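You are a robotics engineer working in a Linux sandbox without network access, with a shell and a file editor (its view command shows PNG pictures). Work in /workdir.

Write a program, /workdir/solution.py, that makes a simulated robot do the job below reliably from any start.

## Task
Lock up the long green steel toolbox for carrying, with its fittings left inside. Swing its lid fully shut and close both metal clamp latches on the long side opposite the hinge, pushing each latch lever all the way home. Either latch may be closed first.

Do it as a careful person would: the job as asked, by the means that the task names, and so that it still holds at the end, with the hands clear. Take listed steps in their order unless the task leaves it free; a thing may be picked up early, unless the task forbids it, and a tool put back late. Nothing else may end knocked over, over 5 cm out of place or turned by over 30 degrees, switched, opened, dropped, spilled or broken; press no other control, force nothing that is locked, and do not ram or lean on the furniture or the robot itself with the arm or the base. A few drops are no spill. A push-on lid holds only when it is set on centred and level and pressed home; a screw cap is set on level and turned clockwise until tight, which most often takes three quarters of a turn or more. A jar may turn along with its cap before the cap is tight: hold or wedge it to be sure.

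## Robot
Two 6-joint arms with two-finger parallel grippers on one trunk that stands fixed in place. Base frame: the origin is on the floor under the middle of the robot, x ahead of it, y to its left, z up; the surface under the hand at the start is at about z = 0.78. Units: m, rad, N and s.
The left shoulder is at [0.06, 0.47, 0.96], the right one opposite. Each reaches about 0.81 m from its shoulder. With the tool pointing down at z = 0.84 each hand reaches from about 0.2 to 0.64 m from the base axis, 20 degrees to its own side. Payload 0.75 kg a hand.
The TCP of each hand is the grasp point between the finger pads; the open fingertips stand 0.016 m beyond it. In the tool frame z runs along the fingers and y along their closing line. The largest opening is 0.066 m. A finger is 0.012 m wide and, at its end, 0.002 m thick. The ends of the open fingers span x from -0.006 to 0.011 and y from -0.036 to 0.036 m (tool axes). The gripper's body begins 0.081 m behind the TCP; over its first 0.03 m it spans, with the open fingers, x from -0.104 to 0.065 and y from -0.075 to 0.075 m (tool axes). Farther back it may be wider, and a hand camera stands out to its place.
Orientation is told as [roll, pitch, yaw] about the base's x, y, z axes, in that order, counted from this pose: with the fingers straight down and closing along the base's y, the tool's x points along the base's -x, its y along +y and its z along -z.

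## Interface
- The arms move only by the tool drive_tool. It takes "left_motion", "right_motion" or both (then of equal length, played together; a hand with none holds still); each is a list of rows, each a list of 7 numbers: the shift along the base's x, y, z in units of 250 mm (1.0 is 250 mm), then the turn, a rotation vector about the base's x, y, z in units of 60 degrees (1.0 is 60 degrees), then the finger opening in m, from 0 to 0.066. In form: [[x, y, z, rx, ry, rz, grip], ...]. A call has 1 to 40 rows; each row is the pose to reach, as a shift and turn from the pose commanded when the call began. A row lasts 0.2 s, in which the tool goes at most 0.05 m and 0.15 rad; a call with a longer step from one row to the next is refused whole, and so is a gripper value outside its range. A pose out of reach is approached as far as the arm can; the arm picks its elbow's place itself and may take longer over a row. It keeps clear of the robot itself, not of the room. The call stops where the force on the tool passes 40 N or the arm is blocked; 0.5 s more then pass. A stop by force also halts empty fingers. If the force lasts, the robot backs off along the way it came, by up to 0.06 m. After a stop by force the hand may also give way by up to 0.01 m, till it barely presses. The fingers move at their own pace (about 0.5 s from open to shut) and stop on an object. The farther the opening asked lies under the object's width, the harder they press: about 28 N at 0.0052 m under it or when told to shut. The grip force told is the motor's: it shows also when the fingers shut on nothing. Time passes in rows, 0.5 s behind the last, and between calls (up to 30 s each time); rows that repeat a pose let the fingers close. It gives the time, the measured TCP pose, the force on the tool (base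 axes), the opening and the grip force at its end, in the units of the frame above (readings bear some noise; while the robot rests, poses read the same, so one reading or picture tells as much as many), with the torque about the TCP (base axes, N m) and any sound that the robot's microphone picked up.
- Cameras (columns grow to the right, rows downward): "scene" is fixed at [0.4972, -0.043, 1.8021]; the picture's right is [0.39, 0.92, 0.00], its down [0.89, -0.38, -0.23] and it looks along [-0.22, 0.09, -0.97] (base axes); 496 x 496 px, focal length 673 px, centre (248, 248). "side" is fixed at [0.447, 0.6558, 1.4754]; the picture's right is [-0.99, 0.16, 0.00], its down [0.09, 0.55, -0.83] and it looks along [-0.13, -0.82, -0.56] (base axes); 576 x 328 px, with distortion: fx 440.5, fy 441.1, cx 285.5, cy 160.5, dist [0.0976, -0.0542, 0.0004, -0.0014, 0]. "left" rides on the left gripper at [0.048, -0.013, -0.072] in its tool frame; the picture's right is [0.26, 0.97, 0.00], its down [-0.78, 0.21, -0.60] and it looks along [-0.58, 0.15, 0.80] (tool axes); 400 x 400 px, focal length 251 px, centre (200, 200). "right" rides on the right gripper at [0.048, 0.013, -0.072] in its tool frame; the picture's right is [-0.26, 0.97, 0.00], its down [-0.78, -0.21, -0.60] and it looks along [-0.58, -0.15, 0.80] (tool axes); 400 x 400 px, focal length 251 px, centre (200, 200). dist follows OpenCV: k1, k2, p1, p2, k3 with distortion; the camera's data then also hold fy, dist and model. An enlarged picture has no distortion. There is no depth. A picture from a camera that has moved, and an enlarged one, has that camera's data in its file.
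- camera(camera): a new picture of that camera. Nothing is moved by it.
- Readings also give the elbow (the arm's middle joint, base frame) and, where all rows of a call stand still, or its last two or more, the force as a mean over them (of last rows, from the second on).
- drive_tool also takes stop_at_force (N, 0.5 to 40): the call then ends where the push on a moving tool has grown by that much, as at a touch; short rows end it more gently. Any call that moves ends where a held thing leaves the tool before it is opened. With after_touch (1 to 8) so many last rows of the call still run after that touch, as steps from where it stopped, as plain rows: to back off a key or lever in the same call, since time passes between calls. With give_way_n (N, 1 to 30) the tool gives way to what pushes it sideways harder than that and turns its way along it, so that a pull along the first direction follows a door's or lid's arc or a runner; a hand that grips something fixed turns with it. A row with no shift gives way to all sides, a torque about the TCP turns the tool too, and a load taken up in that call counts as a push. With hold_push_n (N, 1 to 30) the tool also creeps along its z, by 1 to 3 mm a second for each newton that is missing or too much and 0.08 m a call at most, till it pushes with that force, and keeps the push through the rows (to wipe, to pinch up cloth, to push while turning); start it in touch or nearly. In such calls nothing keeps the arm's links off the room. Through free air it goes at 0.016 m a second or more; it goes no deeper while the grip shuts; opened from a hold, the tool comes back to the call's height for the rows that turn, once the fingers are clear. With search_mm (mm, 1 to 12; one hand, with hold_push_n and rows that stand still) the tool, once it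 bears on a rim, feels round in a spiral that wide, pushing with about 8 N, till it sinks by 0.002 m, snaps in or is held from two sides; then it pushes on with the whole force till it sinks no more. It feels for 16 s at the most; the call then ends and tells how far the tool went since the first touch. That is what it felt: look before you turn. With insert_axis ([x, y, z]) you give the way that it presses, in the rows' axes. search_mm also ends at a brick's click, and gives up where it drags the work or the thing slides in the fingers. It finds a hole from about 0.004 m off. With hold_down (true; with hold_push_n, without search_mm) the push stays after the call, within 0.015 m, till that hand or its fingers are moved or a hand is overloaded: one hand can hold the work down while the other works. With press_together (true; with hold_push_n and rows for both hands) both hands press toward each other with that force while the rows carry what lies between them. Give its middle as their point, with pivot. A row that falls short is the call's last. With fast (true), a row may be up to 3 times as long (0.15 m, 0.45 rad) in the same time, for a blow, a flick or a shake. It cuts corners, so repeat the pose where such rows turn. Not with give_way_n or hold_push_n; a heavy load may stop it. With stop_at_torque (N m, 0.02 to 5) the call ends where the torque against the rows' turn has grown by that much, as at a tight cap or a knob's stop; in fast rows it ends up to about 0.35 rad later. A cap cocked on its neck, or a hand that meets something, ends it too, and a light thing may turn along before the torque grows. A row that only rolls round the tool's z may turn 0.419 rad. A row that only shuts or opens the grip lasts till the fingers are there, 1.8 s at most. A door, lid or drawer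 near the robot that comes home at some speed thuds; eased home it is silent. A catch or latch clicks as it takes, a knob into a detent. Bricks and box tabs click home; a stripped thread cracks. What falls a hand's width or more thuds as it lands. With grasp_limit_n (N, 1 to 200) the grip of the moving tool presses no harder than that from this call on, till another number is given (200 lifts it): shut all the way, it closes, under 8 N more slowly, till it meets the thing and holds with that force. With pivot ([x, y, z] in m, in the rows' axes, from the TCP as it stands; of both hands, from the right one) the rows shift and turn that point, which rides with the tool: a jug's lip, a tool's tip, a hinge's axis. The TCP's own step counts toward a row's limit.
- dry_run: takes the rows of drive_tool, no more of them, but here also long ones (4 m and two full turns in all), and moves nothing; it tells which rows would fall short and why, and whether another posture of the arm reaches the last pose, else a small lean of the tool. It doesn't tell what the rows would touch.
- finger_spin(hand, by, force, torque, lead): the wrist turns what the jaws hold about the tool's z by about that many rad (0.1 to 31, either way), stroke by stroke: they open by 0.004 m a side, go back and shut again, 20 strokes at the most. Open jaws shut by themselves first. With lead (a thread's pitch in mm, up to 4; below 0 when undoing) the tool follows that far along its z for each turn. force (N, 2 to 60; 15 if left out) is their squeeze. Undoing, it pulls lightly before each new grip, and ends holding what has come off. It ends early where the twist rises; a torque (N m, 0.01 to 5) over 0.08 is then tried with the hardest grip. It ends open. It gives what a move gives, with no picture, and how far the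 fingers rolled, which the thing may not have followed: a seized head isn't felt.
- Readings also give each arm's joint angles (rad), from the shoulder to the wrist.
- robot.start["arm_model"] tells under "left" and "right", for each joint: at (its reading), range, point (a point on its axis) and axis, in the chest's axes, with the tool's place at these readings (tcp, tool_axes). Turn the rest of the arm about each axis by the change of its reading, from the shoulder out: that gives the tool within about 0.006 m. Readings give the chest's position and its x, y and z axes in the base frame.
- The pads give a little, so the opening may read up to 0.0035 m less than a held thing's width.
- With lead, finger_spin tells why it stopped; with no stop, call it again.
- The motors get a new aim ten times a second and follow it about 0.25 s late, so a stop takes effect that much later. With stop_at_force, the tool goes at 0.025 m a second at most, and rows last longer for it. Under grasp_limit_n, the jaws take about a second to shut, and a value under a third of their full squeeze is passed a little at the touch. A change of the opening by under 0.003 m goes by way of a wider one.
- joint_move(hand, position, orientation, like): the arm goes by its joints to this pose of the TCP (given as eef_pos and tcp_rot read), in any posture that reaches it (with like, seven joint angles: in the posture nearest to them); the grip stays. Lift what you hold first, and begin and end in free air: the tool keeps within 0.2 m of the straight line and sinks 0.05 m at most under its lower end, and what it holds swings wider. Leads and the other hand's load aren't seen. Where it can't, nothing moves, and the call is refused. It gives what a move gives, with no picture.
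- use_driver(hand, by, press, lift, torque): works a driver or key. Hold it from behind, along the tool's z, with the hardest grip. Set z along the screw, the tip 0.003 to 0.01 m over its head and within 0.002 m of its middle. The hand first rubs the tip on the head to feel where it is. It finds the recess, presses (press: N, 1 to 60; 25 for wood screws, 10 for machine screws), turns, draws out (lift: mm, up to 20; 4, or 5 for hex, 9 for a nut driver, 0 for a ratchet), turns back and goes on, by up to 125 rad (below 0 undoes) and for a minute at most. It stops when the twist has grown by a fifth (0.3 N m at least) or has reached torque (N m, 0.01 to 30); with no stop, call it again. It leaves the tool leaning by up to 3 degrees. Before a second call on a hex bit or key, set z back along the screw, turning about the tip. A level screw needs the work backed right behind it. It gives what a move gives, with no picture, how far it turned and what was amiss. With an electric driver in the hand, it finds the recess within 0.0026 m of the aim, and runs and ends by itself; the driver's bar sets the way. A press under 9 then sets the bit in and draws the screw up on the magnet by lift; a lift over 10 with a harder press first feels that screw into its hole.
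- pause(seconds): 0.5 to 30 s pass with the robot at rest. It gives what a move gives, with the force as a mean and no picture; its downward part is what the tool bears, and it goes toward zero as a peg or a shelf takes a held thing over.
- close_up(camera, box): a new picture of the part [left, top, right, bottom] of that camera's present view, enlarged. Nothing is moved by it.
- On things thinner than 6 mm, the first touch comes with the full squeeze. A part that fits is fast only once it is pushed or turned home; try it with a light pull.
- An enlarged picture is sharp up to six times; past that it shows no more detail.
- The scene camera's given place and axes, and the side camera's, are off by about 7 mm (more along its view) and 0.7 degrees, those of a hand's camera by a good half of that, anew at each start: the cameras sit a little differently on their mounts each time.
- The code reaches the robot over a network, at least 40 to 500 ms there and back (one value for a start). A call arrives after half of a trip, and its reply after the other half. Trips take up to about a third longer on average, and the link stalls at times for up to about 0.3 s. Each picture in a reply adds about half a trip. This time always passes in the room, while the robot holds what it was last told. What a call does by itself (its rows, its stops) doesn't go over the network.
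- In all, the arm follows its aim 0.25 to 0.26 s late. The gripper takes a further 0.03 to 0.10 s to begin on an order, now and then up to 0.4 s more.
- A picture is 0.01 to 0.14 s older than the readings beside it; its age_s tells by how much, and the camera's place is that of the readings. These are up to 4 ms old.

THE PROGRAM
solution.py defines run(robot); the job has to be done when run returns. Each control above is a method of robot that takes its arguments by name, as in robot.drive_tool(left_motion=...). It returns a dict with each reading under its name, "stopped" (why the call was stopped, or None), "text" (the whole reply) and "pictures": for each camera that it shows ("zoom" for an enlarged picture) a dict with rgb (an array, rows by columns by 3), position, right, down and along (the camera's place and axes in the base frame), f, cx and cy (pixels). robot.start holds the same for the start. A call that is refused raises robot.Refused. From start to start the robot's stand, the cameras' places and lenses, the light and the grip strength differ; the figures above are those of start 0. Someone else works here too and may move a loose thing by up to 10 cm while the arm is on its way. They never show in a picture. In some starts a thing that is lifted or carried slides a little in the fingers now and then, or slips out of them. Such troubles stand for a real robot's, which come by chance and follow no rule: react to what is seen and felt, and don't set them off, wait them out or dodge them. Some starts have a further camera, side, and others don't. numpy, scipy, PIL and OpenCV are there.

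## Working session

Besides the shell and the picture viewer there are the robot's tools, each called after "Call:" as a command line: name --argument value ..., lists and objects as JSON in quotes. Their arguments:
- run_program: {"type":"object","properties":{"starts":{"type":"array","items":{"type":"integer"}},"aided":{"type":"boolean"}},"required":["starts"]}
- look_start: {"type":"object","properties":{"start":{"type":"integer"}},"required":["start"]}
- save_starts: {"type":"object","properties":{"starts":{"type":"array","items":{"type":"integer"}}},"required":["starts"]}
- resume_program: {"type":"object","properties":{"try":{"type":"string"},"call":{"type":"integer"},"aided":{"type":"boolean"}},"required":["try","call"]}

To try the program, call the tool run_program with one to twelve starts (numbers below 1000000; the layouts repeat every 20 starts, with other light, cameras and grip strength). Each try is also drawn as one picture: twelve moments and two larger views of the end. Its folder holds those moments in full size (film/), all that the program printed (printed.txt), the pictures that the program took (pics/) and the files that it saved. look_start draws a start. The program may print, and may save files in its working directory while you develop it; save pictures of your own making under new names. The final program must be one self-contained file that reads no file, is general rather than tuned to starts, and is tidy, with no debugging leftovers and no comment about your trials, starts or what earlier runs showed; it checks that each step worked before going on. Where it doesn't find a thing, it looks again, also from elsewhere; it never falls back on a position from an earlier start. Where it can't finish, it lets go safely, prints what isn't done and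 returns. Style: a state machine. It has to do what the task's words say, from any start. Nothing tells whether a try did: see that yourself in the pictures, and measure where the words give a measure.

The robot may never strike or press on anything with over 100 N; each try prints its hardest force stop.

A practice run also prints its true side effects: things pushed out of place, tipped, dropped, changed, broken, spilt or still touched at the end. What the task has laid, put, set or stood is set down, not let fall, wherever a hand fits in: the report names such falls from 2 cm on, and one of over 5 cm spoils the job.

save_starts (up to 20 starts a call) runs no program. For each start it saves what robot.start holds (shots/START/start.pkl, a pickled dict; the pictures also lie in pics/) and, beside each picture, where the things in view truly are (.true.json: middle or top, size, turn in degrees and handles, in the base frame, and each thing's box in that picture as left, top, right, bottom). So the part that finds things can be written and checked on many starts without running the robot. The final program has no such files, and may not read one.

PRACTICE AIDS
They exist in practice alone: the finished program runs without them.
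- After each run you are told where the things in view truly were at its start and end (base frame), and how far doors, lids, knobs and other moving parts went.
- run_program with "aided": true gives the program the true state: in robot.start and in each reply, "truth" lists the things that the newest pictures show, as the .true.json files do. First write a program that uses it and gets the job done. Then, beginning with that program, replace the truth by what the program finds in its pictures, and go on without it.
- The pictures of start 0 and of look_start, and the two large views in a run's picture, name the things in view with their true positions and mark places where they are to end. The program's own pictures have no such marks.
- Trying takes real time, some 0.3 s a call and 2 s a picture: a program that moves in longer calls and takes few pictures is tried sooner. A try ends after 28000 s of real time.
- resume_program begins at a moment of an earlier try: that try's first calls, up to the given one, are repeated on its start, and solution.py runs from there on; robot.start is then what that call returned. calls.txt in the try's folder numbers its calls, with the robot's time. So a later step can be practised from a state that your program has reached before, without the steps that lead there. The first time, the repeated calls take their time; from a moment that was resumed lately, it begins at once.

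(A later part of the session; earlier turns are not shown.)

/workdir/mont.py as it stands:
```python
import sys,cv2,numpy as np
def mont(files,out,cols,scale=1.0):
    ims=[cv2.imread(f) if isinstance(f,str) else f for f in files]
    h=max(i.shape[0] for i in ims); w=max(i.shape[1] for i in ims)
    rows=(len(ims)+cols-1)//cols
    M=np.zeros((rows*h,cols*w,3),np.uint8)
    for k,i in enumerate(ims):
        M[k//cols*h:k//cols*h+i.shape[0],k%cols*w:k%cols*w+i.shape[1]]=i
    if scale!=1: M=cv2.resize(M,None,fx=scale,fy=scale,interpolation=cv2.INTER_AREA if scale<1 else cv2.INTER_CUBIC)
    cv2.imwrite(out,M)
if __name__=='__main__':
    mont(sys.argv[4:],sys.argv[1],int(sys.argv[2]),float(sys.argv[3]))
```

View /workdir/v/scene.png

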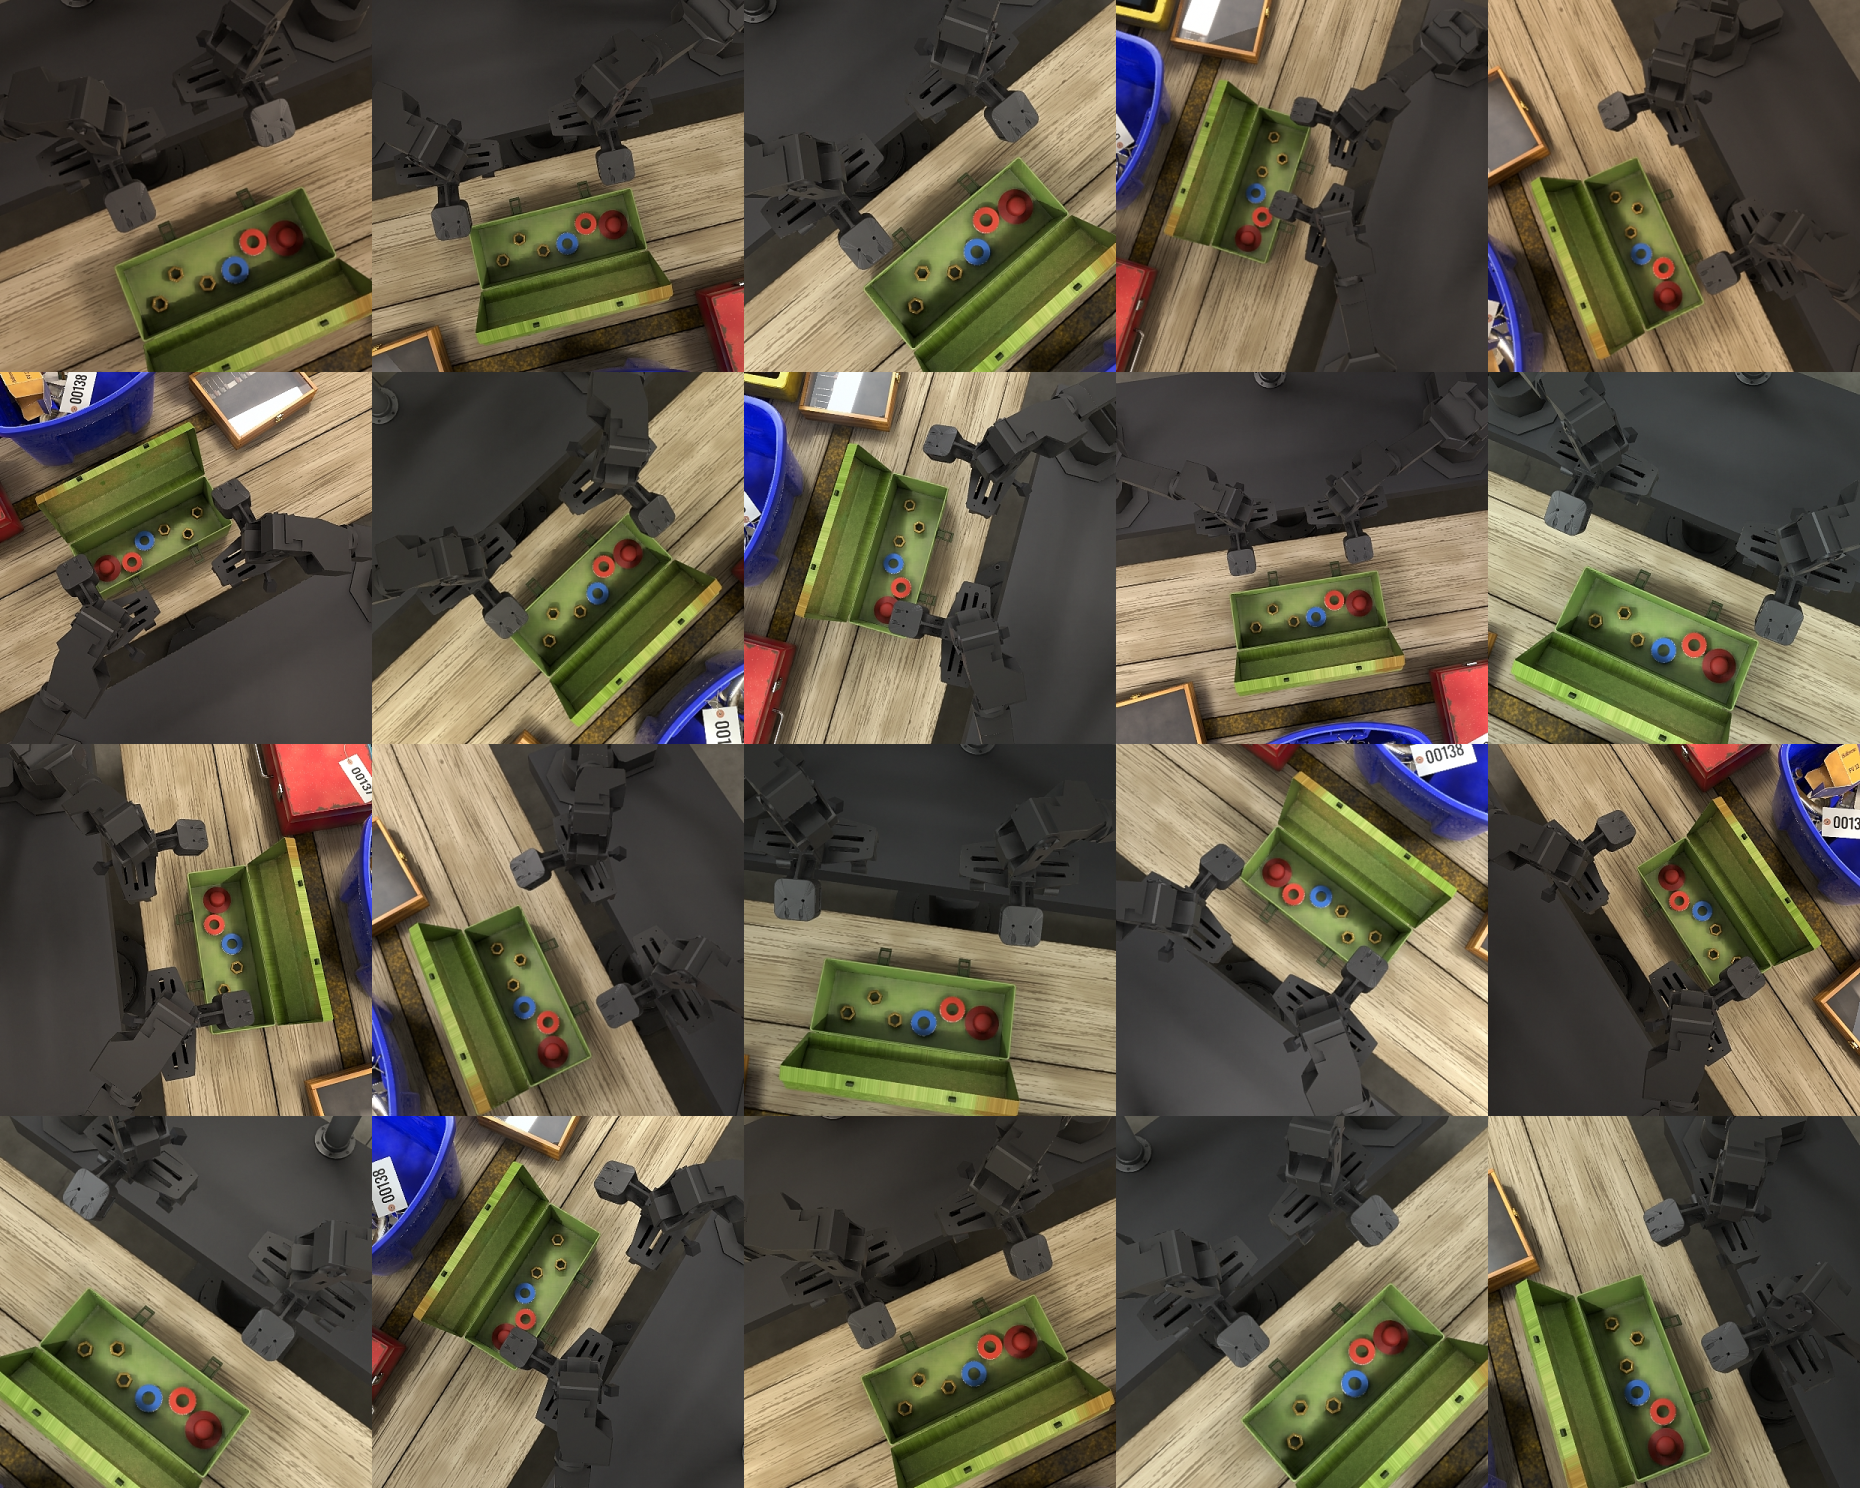

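View /workdir/v/side.png

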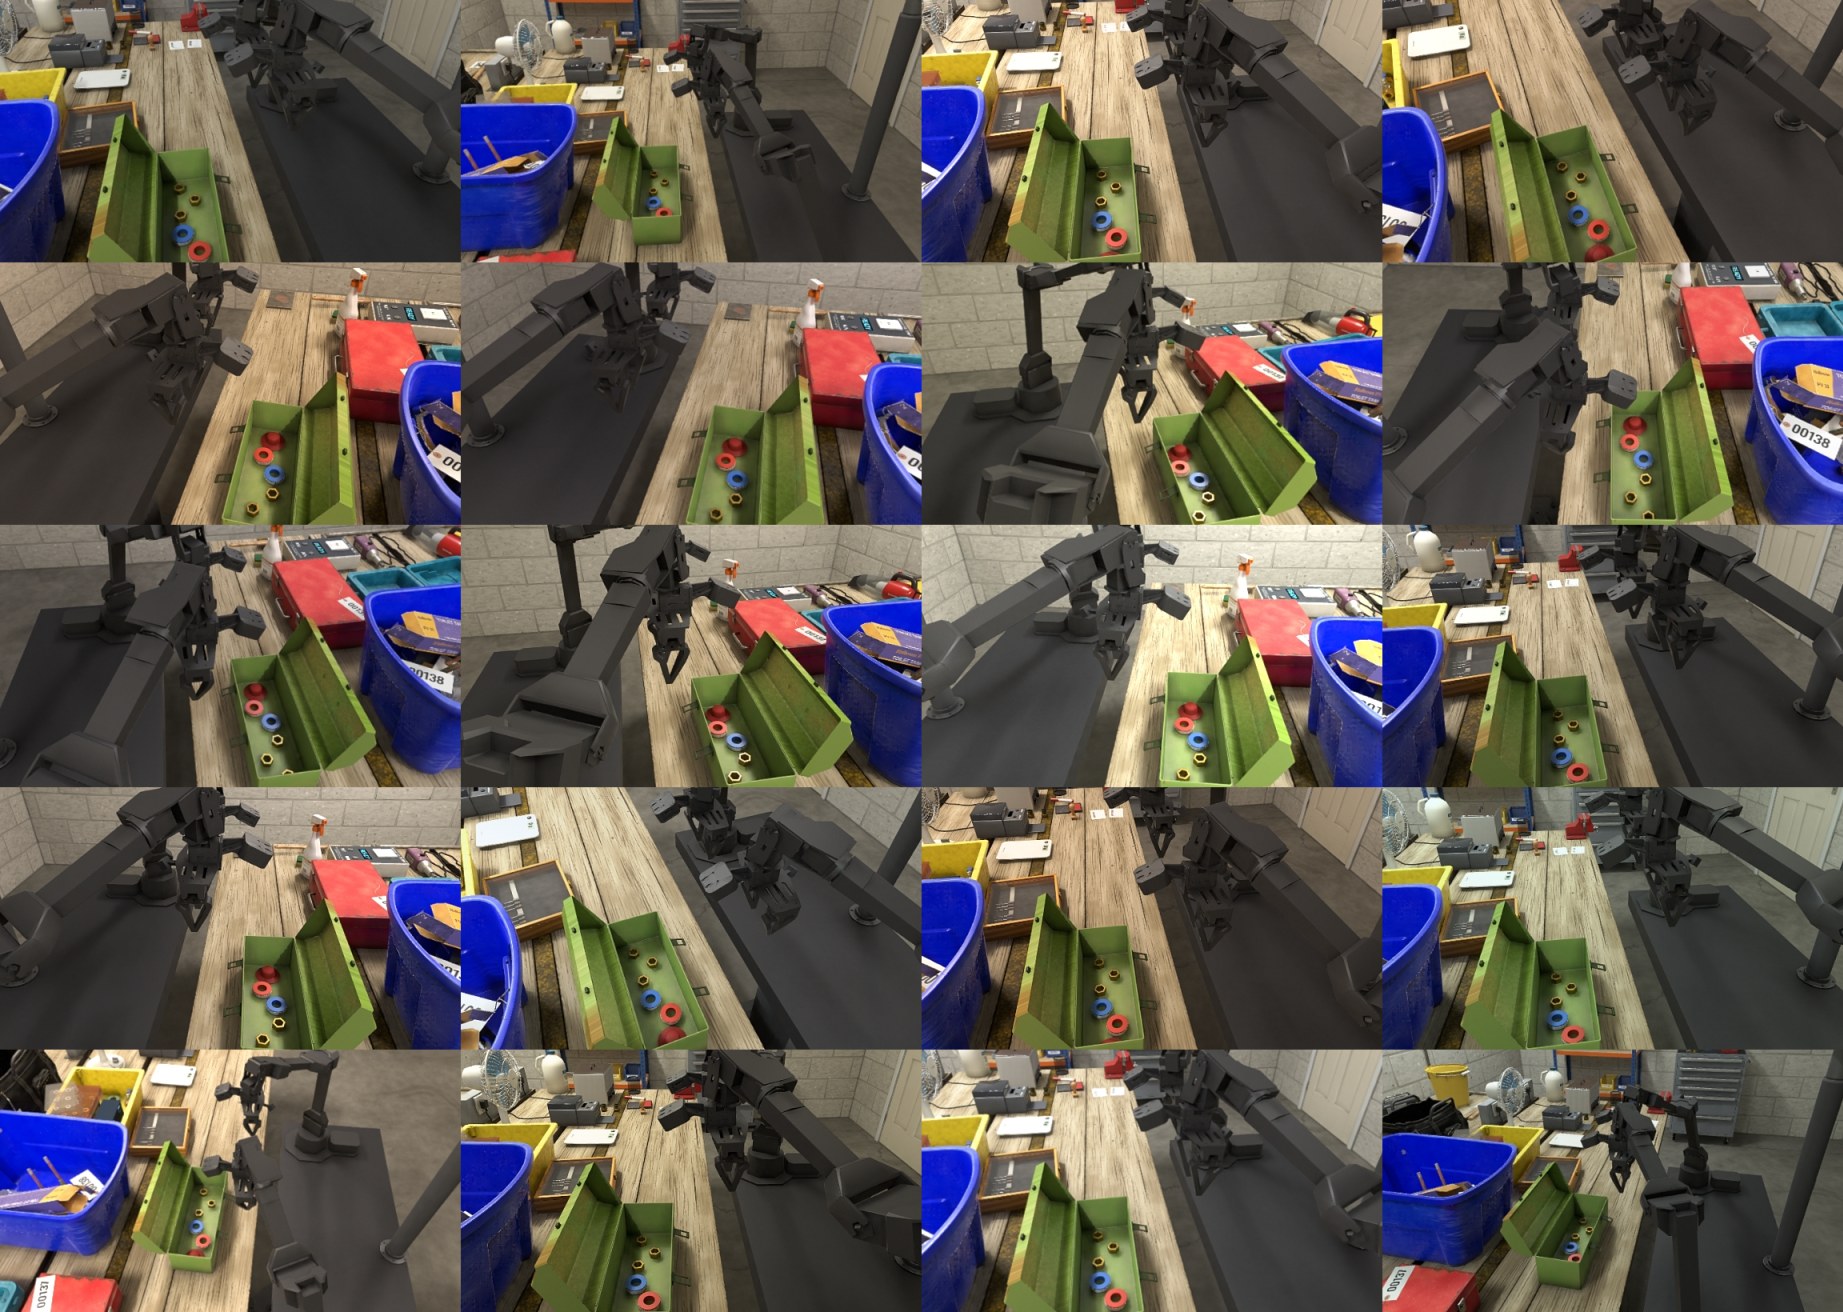

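View /workdir/v/left.png

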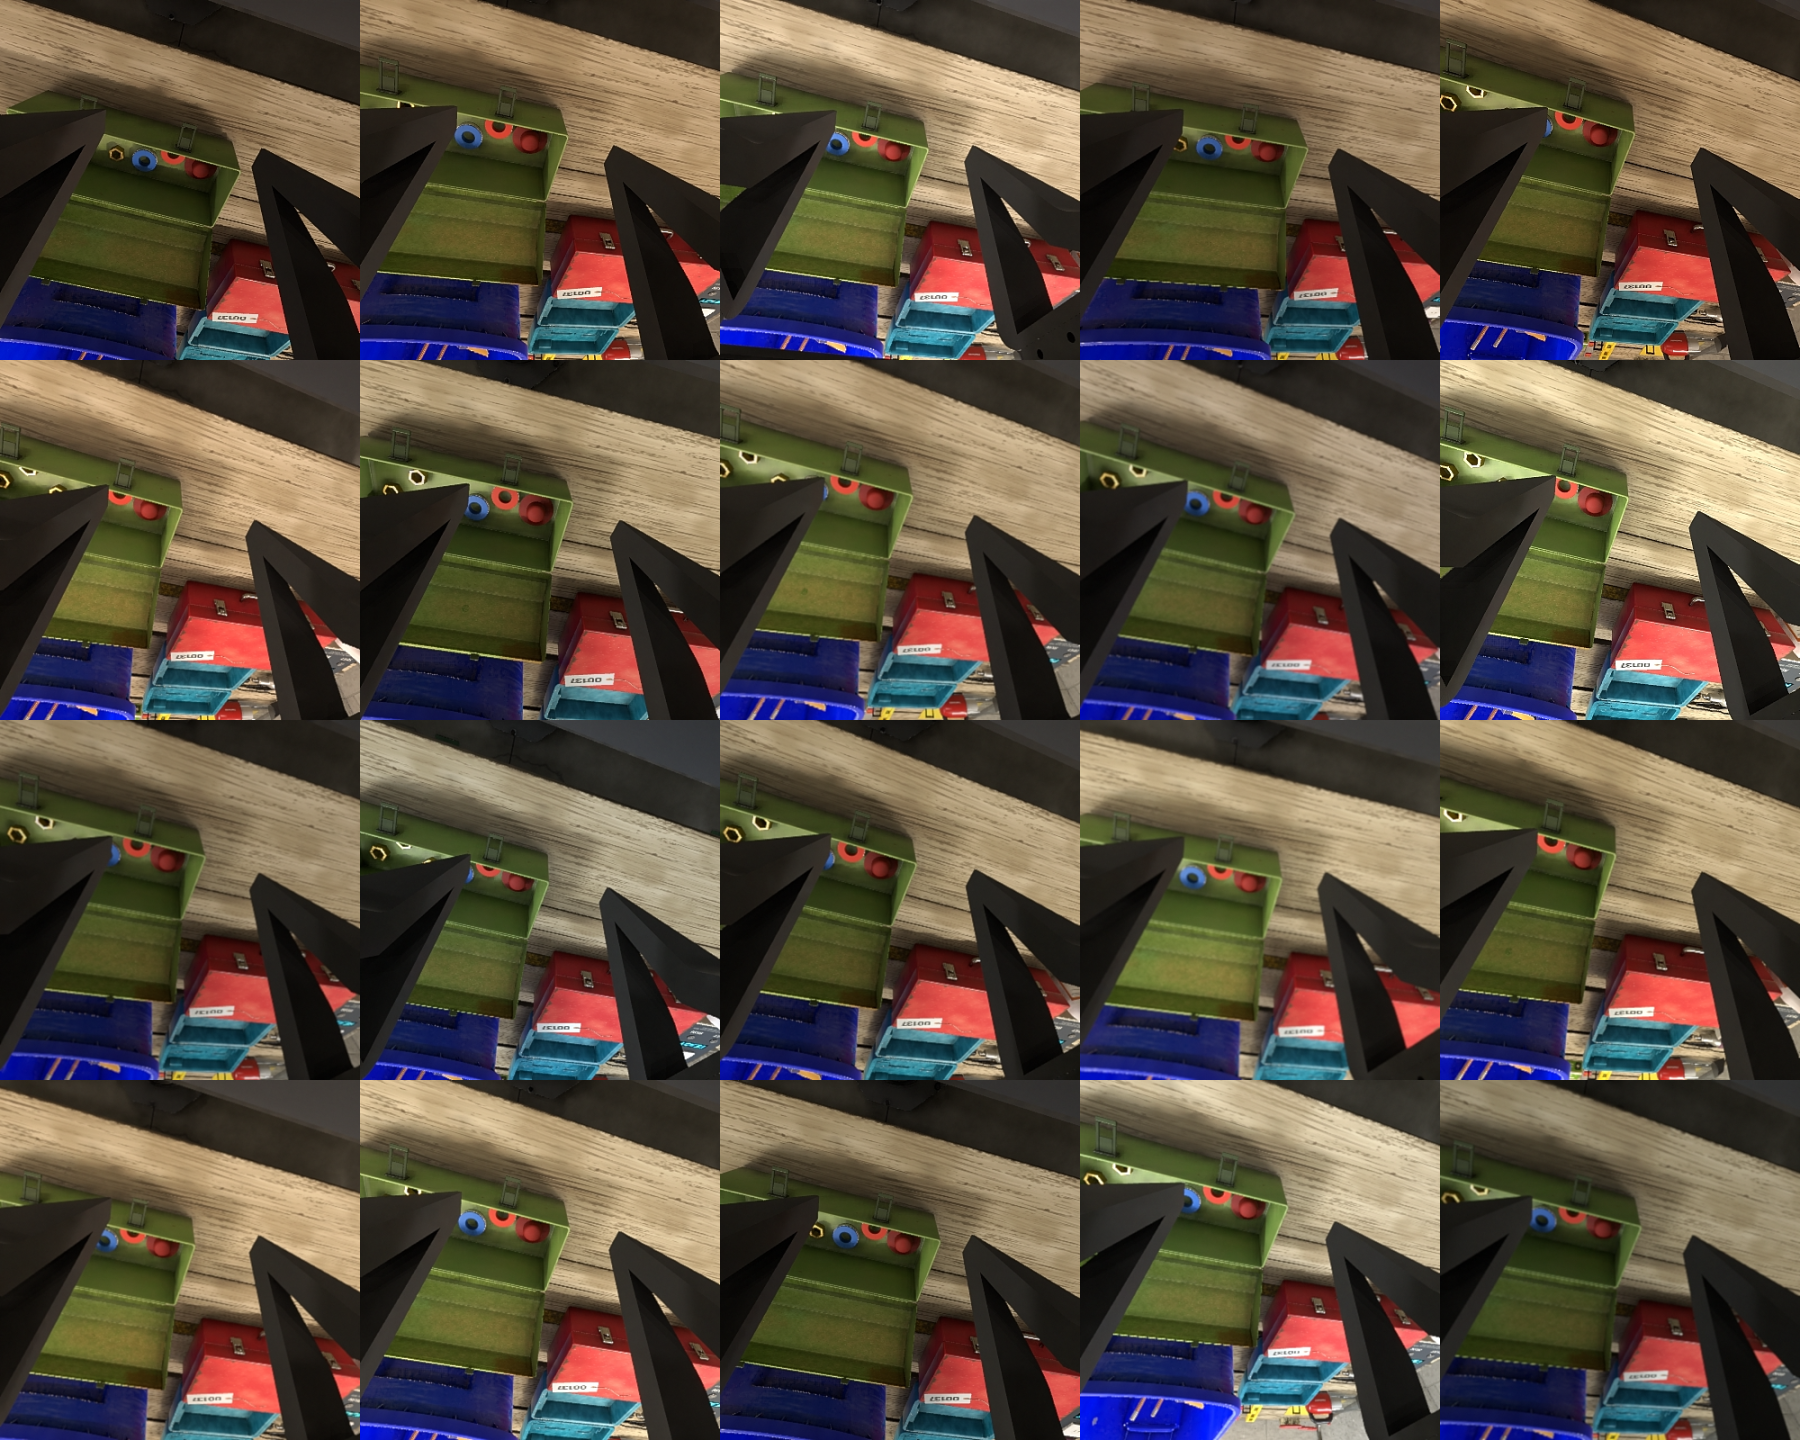

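```bash
cd /workdir; cat > solution.py <<'E'
import numpy as np
def proj(c,p):
    d=np.array(p)-np.array(c['position'])
    z=d@np.array(c['along'])
    return c['cx']+c['f']*(d@np.array(c['right']))/z, c['cy']+c['f']*(d@np.array(c['down']))/z
def run(robot):
    s=robot.start
    print(s.keys())
    T={t['name']:t for t in s['truth']} if isinstance(s['truth'],list) else s['truth']
    print(T)
    y0=T['hip-roof toolbox']['centre'][1]
    for cam,p,r in [('side',[0.36,y0+0.085,0.87],28),('side',[0.5,y0,0.92],110),('side',[0.6,y0+0.085,1.015],28),('scene',[0.36,y0+0.085,0.87],40),('scene',[0.6,y0+0.085,1.015],40),('left',[0.36,y0+0.085,0.87],34),('left',[0.6,y0+0.085,1.015],34)]:
        u,v=proj(s['pictures'][cam],p)
        try:
            o=robot.close_up(camera=cam,box=[int(u-r),int(v-r),int(u+r),int(v+r)])
            print(o['text']); print({k:(v if k!='rgb' else v.shape) for k,v in o['pictures']['zoom'].items()})
        except robot.Refused as e: print(e)
    o=robot.dry_run(left_motion=[[1.3,0,-0.4,0,0,0,0.066]])
    print(o)
    o=robot.drive_tool(left_motion=[[0,0.1*i,0,0,0,0,0.066] for i in range(1,6)],right_motion=[[0,-0.1*i,0,0,0,0,0.0] for i in range(1,6)])
    print({k:v for k,v in o.items() if k!='pictures'}, list(o['pictures']))
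E
```

```text
(no output)
```

Call:
run_program --starts '[1]' --aided true

```text
start 1: the program ran to its end; ended at 6 s after 9 calls; force stops 0; side effects: none; picture: runs/002_start1/film.png
truly, at the start (base frame, m): green toolbox lid middle [0.586, -0.05, 0.942], turned to 115.0 degrees (shut 0.0, open 115.0); front green toolbox latch middle [0.356, -0.125, 0.87], turned to 110.0 degrees (shut 0.0, open 110.0); rear green toolbox latch middle [0.356, 0.035, 0.87], turned to 110.0 degrees (shut 0.0, open 110.0); compression nut middle [0.429, -0.14, 0.792], turned 19.0 degrees; hip-roof toolbox middle [0.45, -0.05, 0.836], turned 0.0 degrees; thread tape spool middle [0.431, 0.025, 0.791], turned -1.0 degrees; toilet flapper middle [0.45, 0.09, 0.799], turned -1.0 degrees; compression nut middle [0.469, -0.19, 0.792], turned -1.0 degrees; compression nut middle [0.47, -0.09, 0.792], turned 39.0 degrees; thread tape spool middle [0.468, -0.03, 0.791], turned -1.0 degrees
truly, at the end (base frame, m): green toolbox lid middle [0.586, -0.05, 0.942], turned to 115.0 degrees (shut 0.0, open 115.0); front green toolbox latch middle [0.356, -0.125, 0.87], turned to 110.0 degrees (shut 0.0, open 110.0); rear green toolbox latch middle [0.356, 0.035, 0.87], turned to 110.0 degrees (shut 0.0, open 110.0); toilet flapper middle [0.45, 0.09, 0.799], turned -1.0 degrees; compression nut middle [0.469, -0.19, 0.792], turned -1.0 degrees; compression nut middle [0.429, -0.14, 0.792], turned 19.0 degrees; thread tape spool middle [0.431, 0.025, 0.791], turned -1.0 degrees; hip-roof toolbox middle [0.45, -0.05, 0.836], turned 0.0 degrees; compression nut middle [0.47, -0.09, 0.792], turned 39.0 degrees; thread tape spool middle [0.468, -0.03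, 0.791], turned -1.0 degrees
truly, parts that move: green toolbox lid turns from 0 (shut) to 115 (open) degrees: 115 at the start, 115 to 115 on the way, 115 at the end; front green toolbox latch turns from 0 (shut) to 110 (open) degrees: 110 at the start, 110 to 110 on the way, 110 at the end; rear green toolbox latch turns from 0 (shut) to 110 (open) degrees: 110 at the start, 110 to 110 on the way, 110 at the end
rist_force': [9.3, -14.5, 9.9], 'left_torque': [0.29, 0.25, 0.03], 'left_grip_width': 0.0656, 'left_finger_force': 0.0, 'left_joint angles': [0.909, 0.077, 0.0, 1.225, 0.0, 1.864, 0.908], 'left_elbow': [0.1115, 0.4046, 1.2546], 'right_eef_pos': [0.307, -0.3023, 1.1365], 'right_tcp_rot': [-0.011, 0.019, -0.001], 'right_wrist_force': [10.9, 8.4, 9.7], 'right_torque': [-0.29, 0.37, -0.03], 'right_grip_width': 0.0, 'right_finger_force': 26.0, 'right_joint angles': [0.595, -0.159, 0.0, 1.492, 0.003, 1.829, 0.595], 'right_elbow': [0.0688, -0.4638, 1.2636], "left joints allow a turn about the tool's z of": [3.84, -2.094], "right joints allow a turn about the tool's z of": [2.443, -3.491], 'chest position': [0.0001, -0.0, 0.9599], 'chest axes': [[1.0, 0.0, 0.0], [0.0, 1.0, 0.0], [0.0, 0.0, 1.0]], 'truth': [{'name': 'green toolbox lid', 'centre': [0.586, -0.05, 0.942], 'handles': [[0.599, -0.05, 1.015]], 'moves': 'turns', 'axis': [0.0, 1.0, 0.0], 'pivot': [0.522, -0.05, 0.892], 'now': 115.0, 'shut_open': [0.0, 115.0]}, {'name': 'front green toolbox latch', 'centre': [0.356, -0.125, 0.87], 'handles': [[0.341, -0.125, 0.862]], 'moves': 'turns', 'axis': [0.0, -1.0, 0.0], 'pivot': [0.373, -0.125, 0.876], 'now': 110.0, 'shut_open': [0.0, 110.0]}, {'name': 'rear green toolbox latch', 'centre': [0.356, 0.035, 0.87], 'handles': [[0.341, 0.035, 0.862]], 'moves': 'turns', 'axis':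 [0.0, -1.0, 0.0], 'pivot': [0.373, 0.035, 0.876], 'now': 110.0, 'shut_open': [0.0, 110.0]}, {'name': 'toilet flapper', 'centre': [0.45, 0.09, 0.799], 'size': [0.072, 0.072, 0.03], 'yaw': -1.0, 'tilt': 0, 'foot_top_z': [0.784, 0.814]}, {'name': 'compression nut', 'centre': [0.469, -0.19, 0.792], 'size': [0.032, 0.028, 0.016], 'yaw': -1.0, 'tilt': 0, 'foot_top_z': [0.784, 0.8]}, {'name': 'compression nut', 'centre': [0.429, -0.14, 0.792], 'size': [0.032, 0.028, 0.016], 'yaw': 19.0, 'tilt': 0, 'foot_top_z': [0.784, 0.8]}, {'name': 'thread tape spool', 'centre': [0.431, 0.025, 0.791], 'size': [0.052, 0.049, 0.015], 'yaw': -1.0, 'tilt': 0, 'foot_top_z': [0.784, 0.799]}, {'name': 'hip-roof toolbox', 'centre': [0.45, -0.05, 0.836], 'size': [0.142, 0.374, 0.112], 'yaw': 0.0, 'tilt': 0, 'foot_top_z': [0.78, 0.892]}, {'name': 'compression nut', 'centre': [0.47, -0.09, 0.792], 'size': [0.032, 0.028, 0.016], 'yaw': 39.0, 'tilt': 0, 'foot_top_z': [0.784, 0.8]}, {'name': 'thread tape spool', 'centre': [0.468, -0.03, 0.791], 'size': [0.052, 0.049, 0.015], 'yaw': -1.0, 'tilt': 0, 'foot_top_z': [0.784, 0.799]}]} []
```

```bash
cd /workdir; ls -R runs/002_start1; cat runs/002_start1/calls.txt; cut -c1-900 runs/002_start1/printed.txt | tail -50 | grep -v "^left_\|^right_\|^chest" | cut -c1-700; python3 mont.py v/a.png 4 0.8 runs/002_start1/pics/*zoom*.png
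```

```text
runs/002_start1:
calls.txt
film
film.png
pics
printed.txt
solution.py

runs/002_start1/film:
00_0s.png
01_0s.png
02_0s.png
03_6s.png
04_6s.png
05_6s.png
06_6s.png
07_6s.png
08_6s.png
09_6s.png
10_6s.png
11_6s.png

runs/002_start1/pics:
000_left.json
000_left.png
000_right.json
000_right.png
000_scene.json
000_scene.png
000_side.json
000_side.png
001_zoom.json
001_zoom.png
002_zoom.json
002_zoom.png
003_zoom.json
003_zoom.png
004_zoom.json
004_zoom.png
005_zoom.json
005_zoom.png
006_zoom.json
006_zoom.png
007_zoom.json
007_zoom.png
1 0.2 s close_up
2 0.7 s close_up
3 1.3 s close_up
4 1.8 s close_up
5 2.3 s close_up
6 2.9 s close_up
7 3.4 s close_up
8 3.9 s dry_run
9 5.8 s drive_tool
dict_keys(['stopped', 'text', 't', 'left_eef_pos', 'left_tcp_rot', 'left_wrist_force', 'left_torque', 'left_grip_width', 'left_finger_force', 'left_joint angles', 'left_elbow', 'right_eef_pos', 'right_tcp_rot', 'right_wrist_force', 'right_torque', 'right_grip_width', 'right_finger_force', 'right_joint angles', 'right_elbow', 'chest position', 'chest axes', 'truth', 'pictures', 'arm_model'])
{'green toolbox lid': {'name': 'green toolbox lid', 'centre': [0.586, -0.05, 0.942], 'handles': [[0.599, -0.05, 1.015]], 'moves': 'turns', 'axis': [0.0, 1.0, 0.0], 'pivot': [0.522, -0.05, 0.892], 'now': 115.0, 'shut_open': [0.0, 115.0]}, 'front green toolbox latch': {'name': 'front green toolbox latch', 'centre': [0.356, -0.125, 0.87], 'handles': [[0.341, -0.125, 0.862]], 'moves': 'turns', 'axis': [0.0, -1.0, 0.0], 'pivot': [0.373, -0.125, 0.876], 'now': 110.0, 'shut_open': [0.0, 110.0]}, 'rear green toolbox latch': {'name': 'rear green toolbox latch', 'centre': [0.356, 0.035, 0.87], 'handles': [[0.341, 0.035, 0.862]], 'moves': 'turns', 'axis': [0.0, -1.0, 0.0], 'pivot': [0.373, 0.035, 0.876
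5.89 times; it has an f, cx and cy of its own
{'position': array([0.4028, 0.896 , 1.6149]), 'right': array([-0.9984,  0.0574,  0.    ]), 'down': array([ 0.0289,  0.5027, -0.864 ]), 'along': array([-0.0496, -0.8626, -0.5035]), 'f': 2594.5, 'cx': 308.4, 'cy': -314.0, 'age_s': 0.107, 'rgb': (326, 576, 3)}
1.50 times; it has an f, cx and cy of its own
{'position': array([0.4028, 0.896 , 1.6149]), 'right': array([-0.9984,  0.0574,  0.    ]), 'down': array([ 0.0289,  0.5027, -0.864 ]), 'along': array([-0.0496, -0.8626, -0.5035]), 'f': 660.8, 'cx': 372.3, 'cy': 93.3, 'age_s': 0.092, 'rgb': (326, 576, 3)}
5.86 times; it has an f, cx and cy of its own
{'position': array([0.4028, 0.896 , 1.6149]), 'right': array([-0.9984,  0.0574,  0.    ]), 'down': array([ 0.0289,  0.5027, -0.864 ]), 'along': array([-0.0496, -0.8626, -0.5035]), 'f': 2583.0, 'cx': 901.4, 'cy': -61.0, 'age_s': 0.086, 'rgb': (326, 576, 3)}
6.20 times; it has an f, cx and cy of its own
{'position': array([ 0.4506, -0.0444,  1.814 ]), 'right': array([0.2388, 0.9711, 0.    ]), 'down': array([ 0.9622, -0.2366, -0.1347]), 'along': array([-0.1308,  0.0322, -0.9909]), 'f': 3504.4, 'cx': 43.4, 'cy': 173.6, 'age_s': 0.101, 'rgb': (496, 496, 3)}
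6.20 times; it has an f, cx and cy of its own
{'position': array([ 0.4506, -0.0444,  1.814 ]), 'right': array([0.2388, 0.9711, 0.    ]), 'down': array([ 0.9622, -0.2366, -0.1347]), 'along': array([-0.1308,  0.0322, -0.9909]), 'f': 3504.4, 'cx': -260.4, 'cy': -799.8, 'age_s': 0.105, 'rgb': (496, 496, 3)}
5.88 times; it has an f, cx and cy of its own
{'position': array([0.2375, 0.0454, 1.2084]), 'right': array([-0.2532,  0.9673,  0.0133]), 'down': array([0.7803, 0.1961, 0.5939]), 'along': array([ 0.5718,  0.1608, -0.8044]), 'f': 1477.1, 'cx': 400.0, 'cy': 670.6, 'age_s': 0.025, 'rgb': (400, 400, 3)}
5.88 times; it has an f, cx and cy of its own
{'position': array([0.2374, 0.0454, 1.2083]), 'right': array([-0.2532,  0.9673,  0.0134]), 'down': array([0.7803, 0.1961, 0.5939]), 'along': array([ 0.5718,  0.1609, -0.8044]), 'f': 1477.1, 'cx': 629.4, 'cy': -476.5, 'age_s': 0.023, 'rgb': (400, 400, 3)}
{'stopped': None, 'text': 'left hand would fall short: row 1 (row 1: joint 5 at its end (1 is at the shoulder); short by 0.316 m and 0.0 rad; no clear posture reaches the last pose from here)', 'left hand would fall short': 'row 1 (row 1: joint 5 at its end (1 is at the shoulder); short by 0.316 m and 0.0 rad; no clear posture reaches the last pose from here)', 'truth': [{'name': 'green toolbox lid', 'centre': [0.586, -0.05, 0.942], 'handles': [[0.599, -0.05, 1.015]], 'moves': 'turns', 'axis': [0.0, 1.0, 0.0], 'pivot': [0.522, -0.05, 0.892], 'now': 115.0, 'shut_open': [0.0, 115.0]}, {'name': 'front green toolbox latch', 'centre': [0.356, -0.125, 0.87], 'handles': [[0.341, -0.125, 0.862]], 'm
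{'stopped': None, 'text': "t: 5.8\nleft_eef_pos: [0.2855, 0.1808, 1.1344]\nleft_tcp_rot: [0.019, 0.014, 0.0]\nleft_wrist_force: [9.3, -14.5, 9.9]\nleft_torque: [0.29, 0.25, 0.03]\nleft_grip_width: 0.0656\nleft_finger_force: 0.0\nleft_joint angles: [0.909, 0.077, 0.0, 1.225, 0.0, 1.864, 0.908]\nleft_elbow: [0.1115, 0.4046, 1.2546]\nright_eef_pos: [0.307, -0.3023, 1.1365]\nright_tcp_rot: [-0.011, 0.019, -0.001]\nright_wrist_force: [10.9, 8.4, 9.7]\nright_torque: [-0.29, 0.37, -0.03]\nright_grip_width: 0.0\nright_finger_force: 26.0\nright_joint angles: [0.595, -0.159, 0.0, 1.492, 0.003, 1.829, 0.595]\nright_elbow: [0.0688, -0.4638, 1.2636]\nleft joints allow a turn about the tool's z of: [3.84,
```

View /workdir/v/a.png

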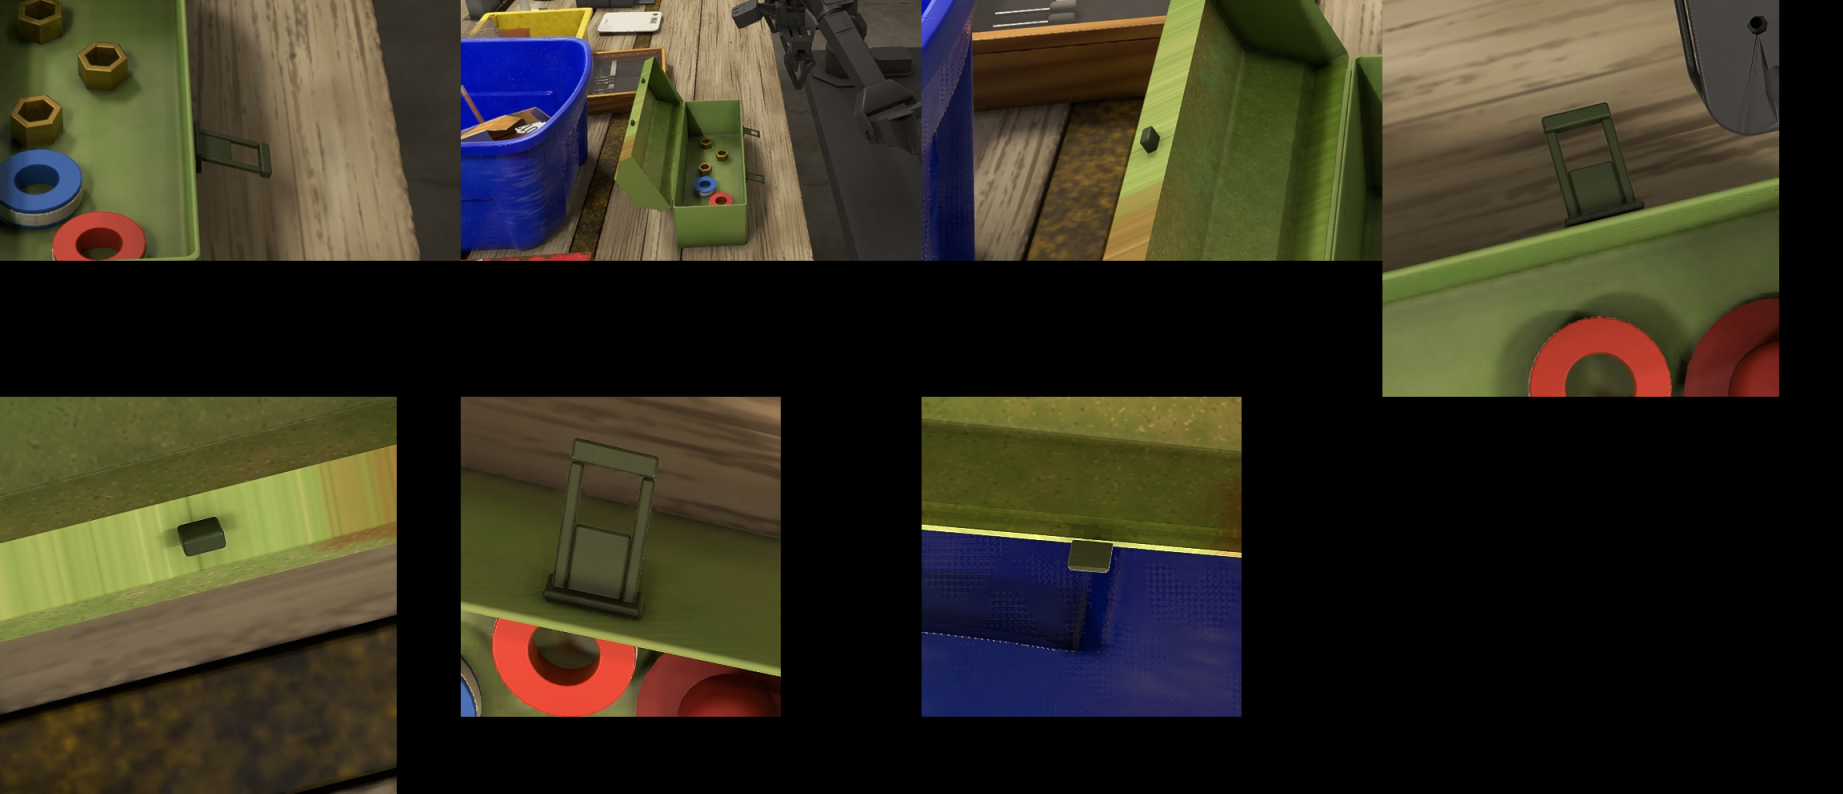

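View /workdir/runs/002_start1/film.png

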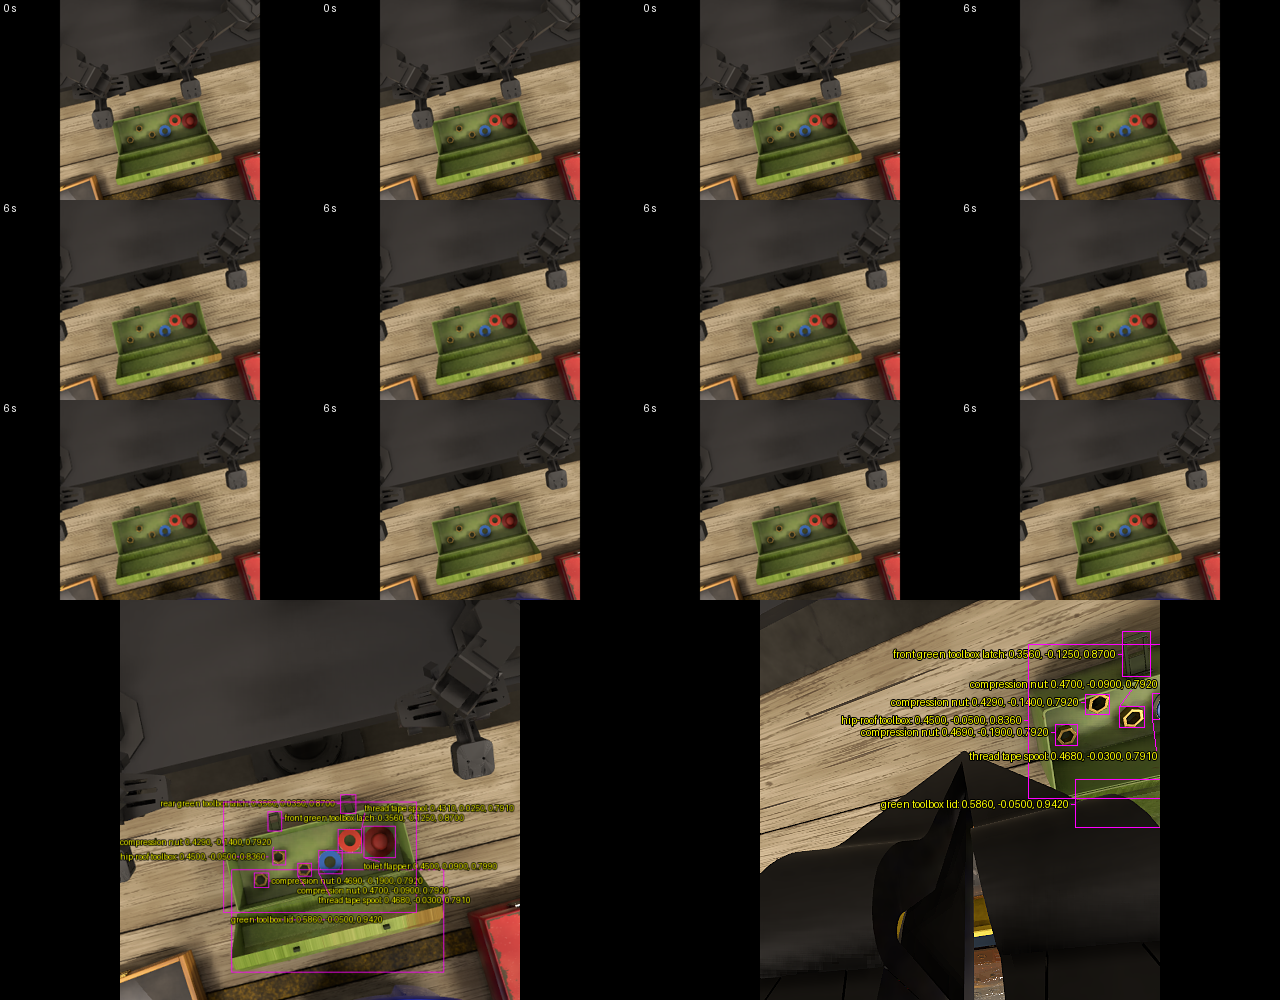

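```bash
cd /workdir; cat > kin.py <<'E'
import pickle,numpy as np
from scipy.spatial.transform import Rotation as Rot
from scipy.optimize import least_squares
AM=pickle.load(open('/workdir/shots/0/start.pkl','rb'))['arm_model']
def fk(h,q,full=False):
    m=AM[h]; R=np.eye(3); t=np.zeros(3); pts=[]
    for i in range(7):
        a=np.array(m['axis'][i]); p=np.array(m['point'][i])
        pts.append(R@p+t+[0,0,.96])
        if not a.any(): continue
        r=Rot.from_rotvec(a/np.linalg.norm(a)*(q[i]-m['at'][i])).as_matrix()
        t=t+R@(p-r@p); R=R@r
    P=R@np.array(m['tcp'])+t+[0,0,.96]; A=R@np.array(m['tool_axes']).T
    return (P,A,pts) if full else (P,A)
def ik(h,P,A,q0=None):
    m=AM[h]; idx=[0,1,3,4,5,6]
    q0=np.array(m['at'] if q0 is None else q0,float)
    lo=np.array([m['range'][i][0] for i in idx]);hi=np.array([m['range'][i][1] for i in idx])
    def f(x):
        q=q0.copy();q[idx]=x;p,a=fk(h,q)
        return np.r_[p-P,0.2*Rot.from_matrix(a@A.T).as_rotvec(),1e-4*(x-q0[idx])]
    r=least_squares(f,np.clip(q0[idx],lo+1e-4,hi-1e-4),bounds=(lo,hi))
    q=q0.copy();q[idx]=r.x
    return q,np.linalg.norm(r.fun[:6])
def frame(z,y):
    z=np.array(z,float);z/=np.linalg.norm(z);y=np.array(y,float);y=y-z*(y@z);y/=np.linalg.norm(y)
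    return np.c_[np.cross(y,z),y,z]
if __name__=='__main__':
    for h in AM:
        p,a,pts=fk(h,AM[h]['at'],True); print(p,a,np.round(pts,3))
        print([np.linalg.norm(pts[i+1]-pts[i]) for i in range(6)],np.linalg.norm(p-pts[5]))
E
python3 kin.py
python3 - <<'E'
import cv2
im=cv2.imread('/workdir/runs/002_start1/pics/002_zoom.png')
c=im[60:320,180:400]
cv2.imwrite('/workdir/v/a.png',cv2.resize(c,None,fx=4,fy=4,interpolation=cv2.INTER_CUBIC))
E
```

```text
[0.2621 0.1254 1.1372] [[-1.000e+00  1.000e-04 -4.600e-03]
 [ 1.000e-04  1.000e+00  9.900e-03]
 [ 4.700e-03  9.900e-03 -9.999e-01]] [[0.06  0.47  0.912]
 [0.06  0.47  0.96 ]
 [0.06  0.47  0.96 ]
 [0.119 0.369 1.243]
 [0.215 0.205 1.305]
 [0.263 0.123 1.337]
 [0.263 0.124 1.232]]
[np.float64(0.04800000000000004), np.float64(0.0), np.float64(0.30583717890406975), np.float64(0.2000071248730904), np.float64(0.1000192981379094), np.float64(0.10480696541738055)] 0.1998125121207378
[ 0.2825 -0.0682  1.1367] [[-1.000e+00 -3.000e-04 -5.400e-03]
 [-2.000e-04  9.999e-01 -1.030e-02]
 [ 5.400e-03 -1.030e-02 -9.999e-01]] [[ 0.06  -0.47   0.912]
 [ 0.06  -0.47   0.96 ]
 [ 0.06  -0.47   0.96 ]
 [ 0.156 -0.297  1.193]
 [ 0.241 -0.143  1.289]
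 [ 0.284 -0.066  1.336]
 [ 0.283 -0.067  1.232]]
[np.float64(0.04810000000000003), np.float64(0.0), np.float64(0.3058963223054505), np.float64(0.1999358147006183), np.float64(0.10002349723939873), np.float64(0.10470749734379102)] 0.1997140706109612
```

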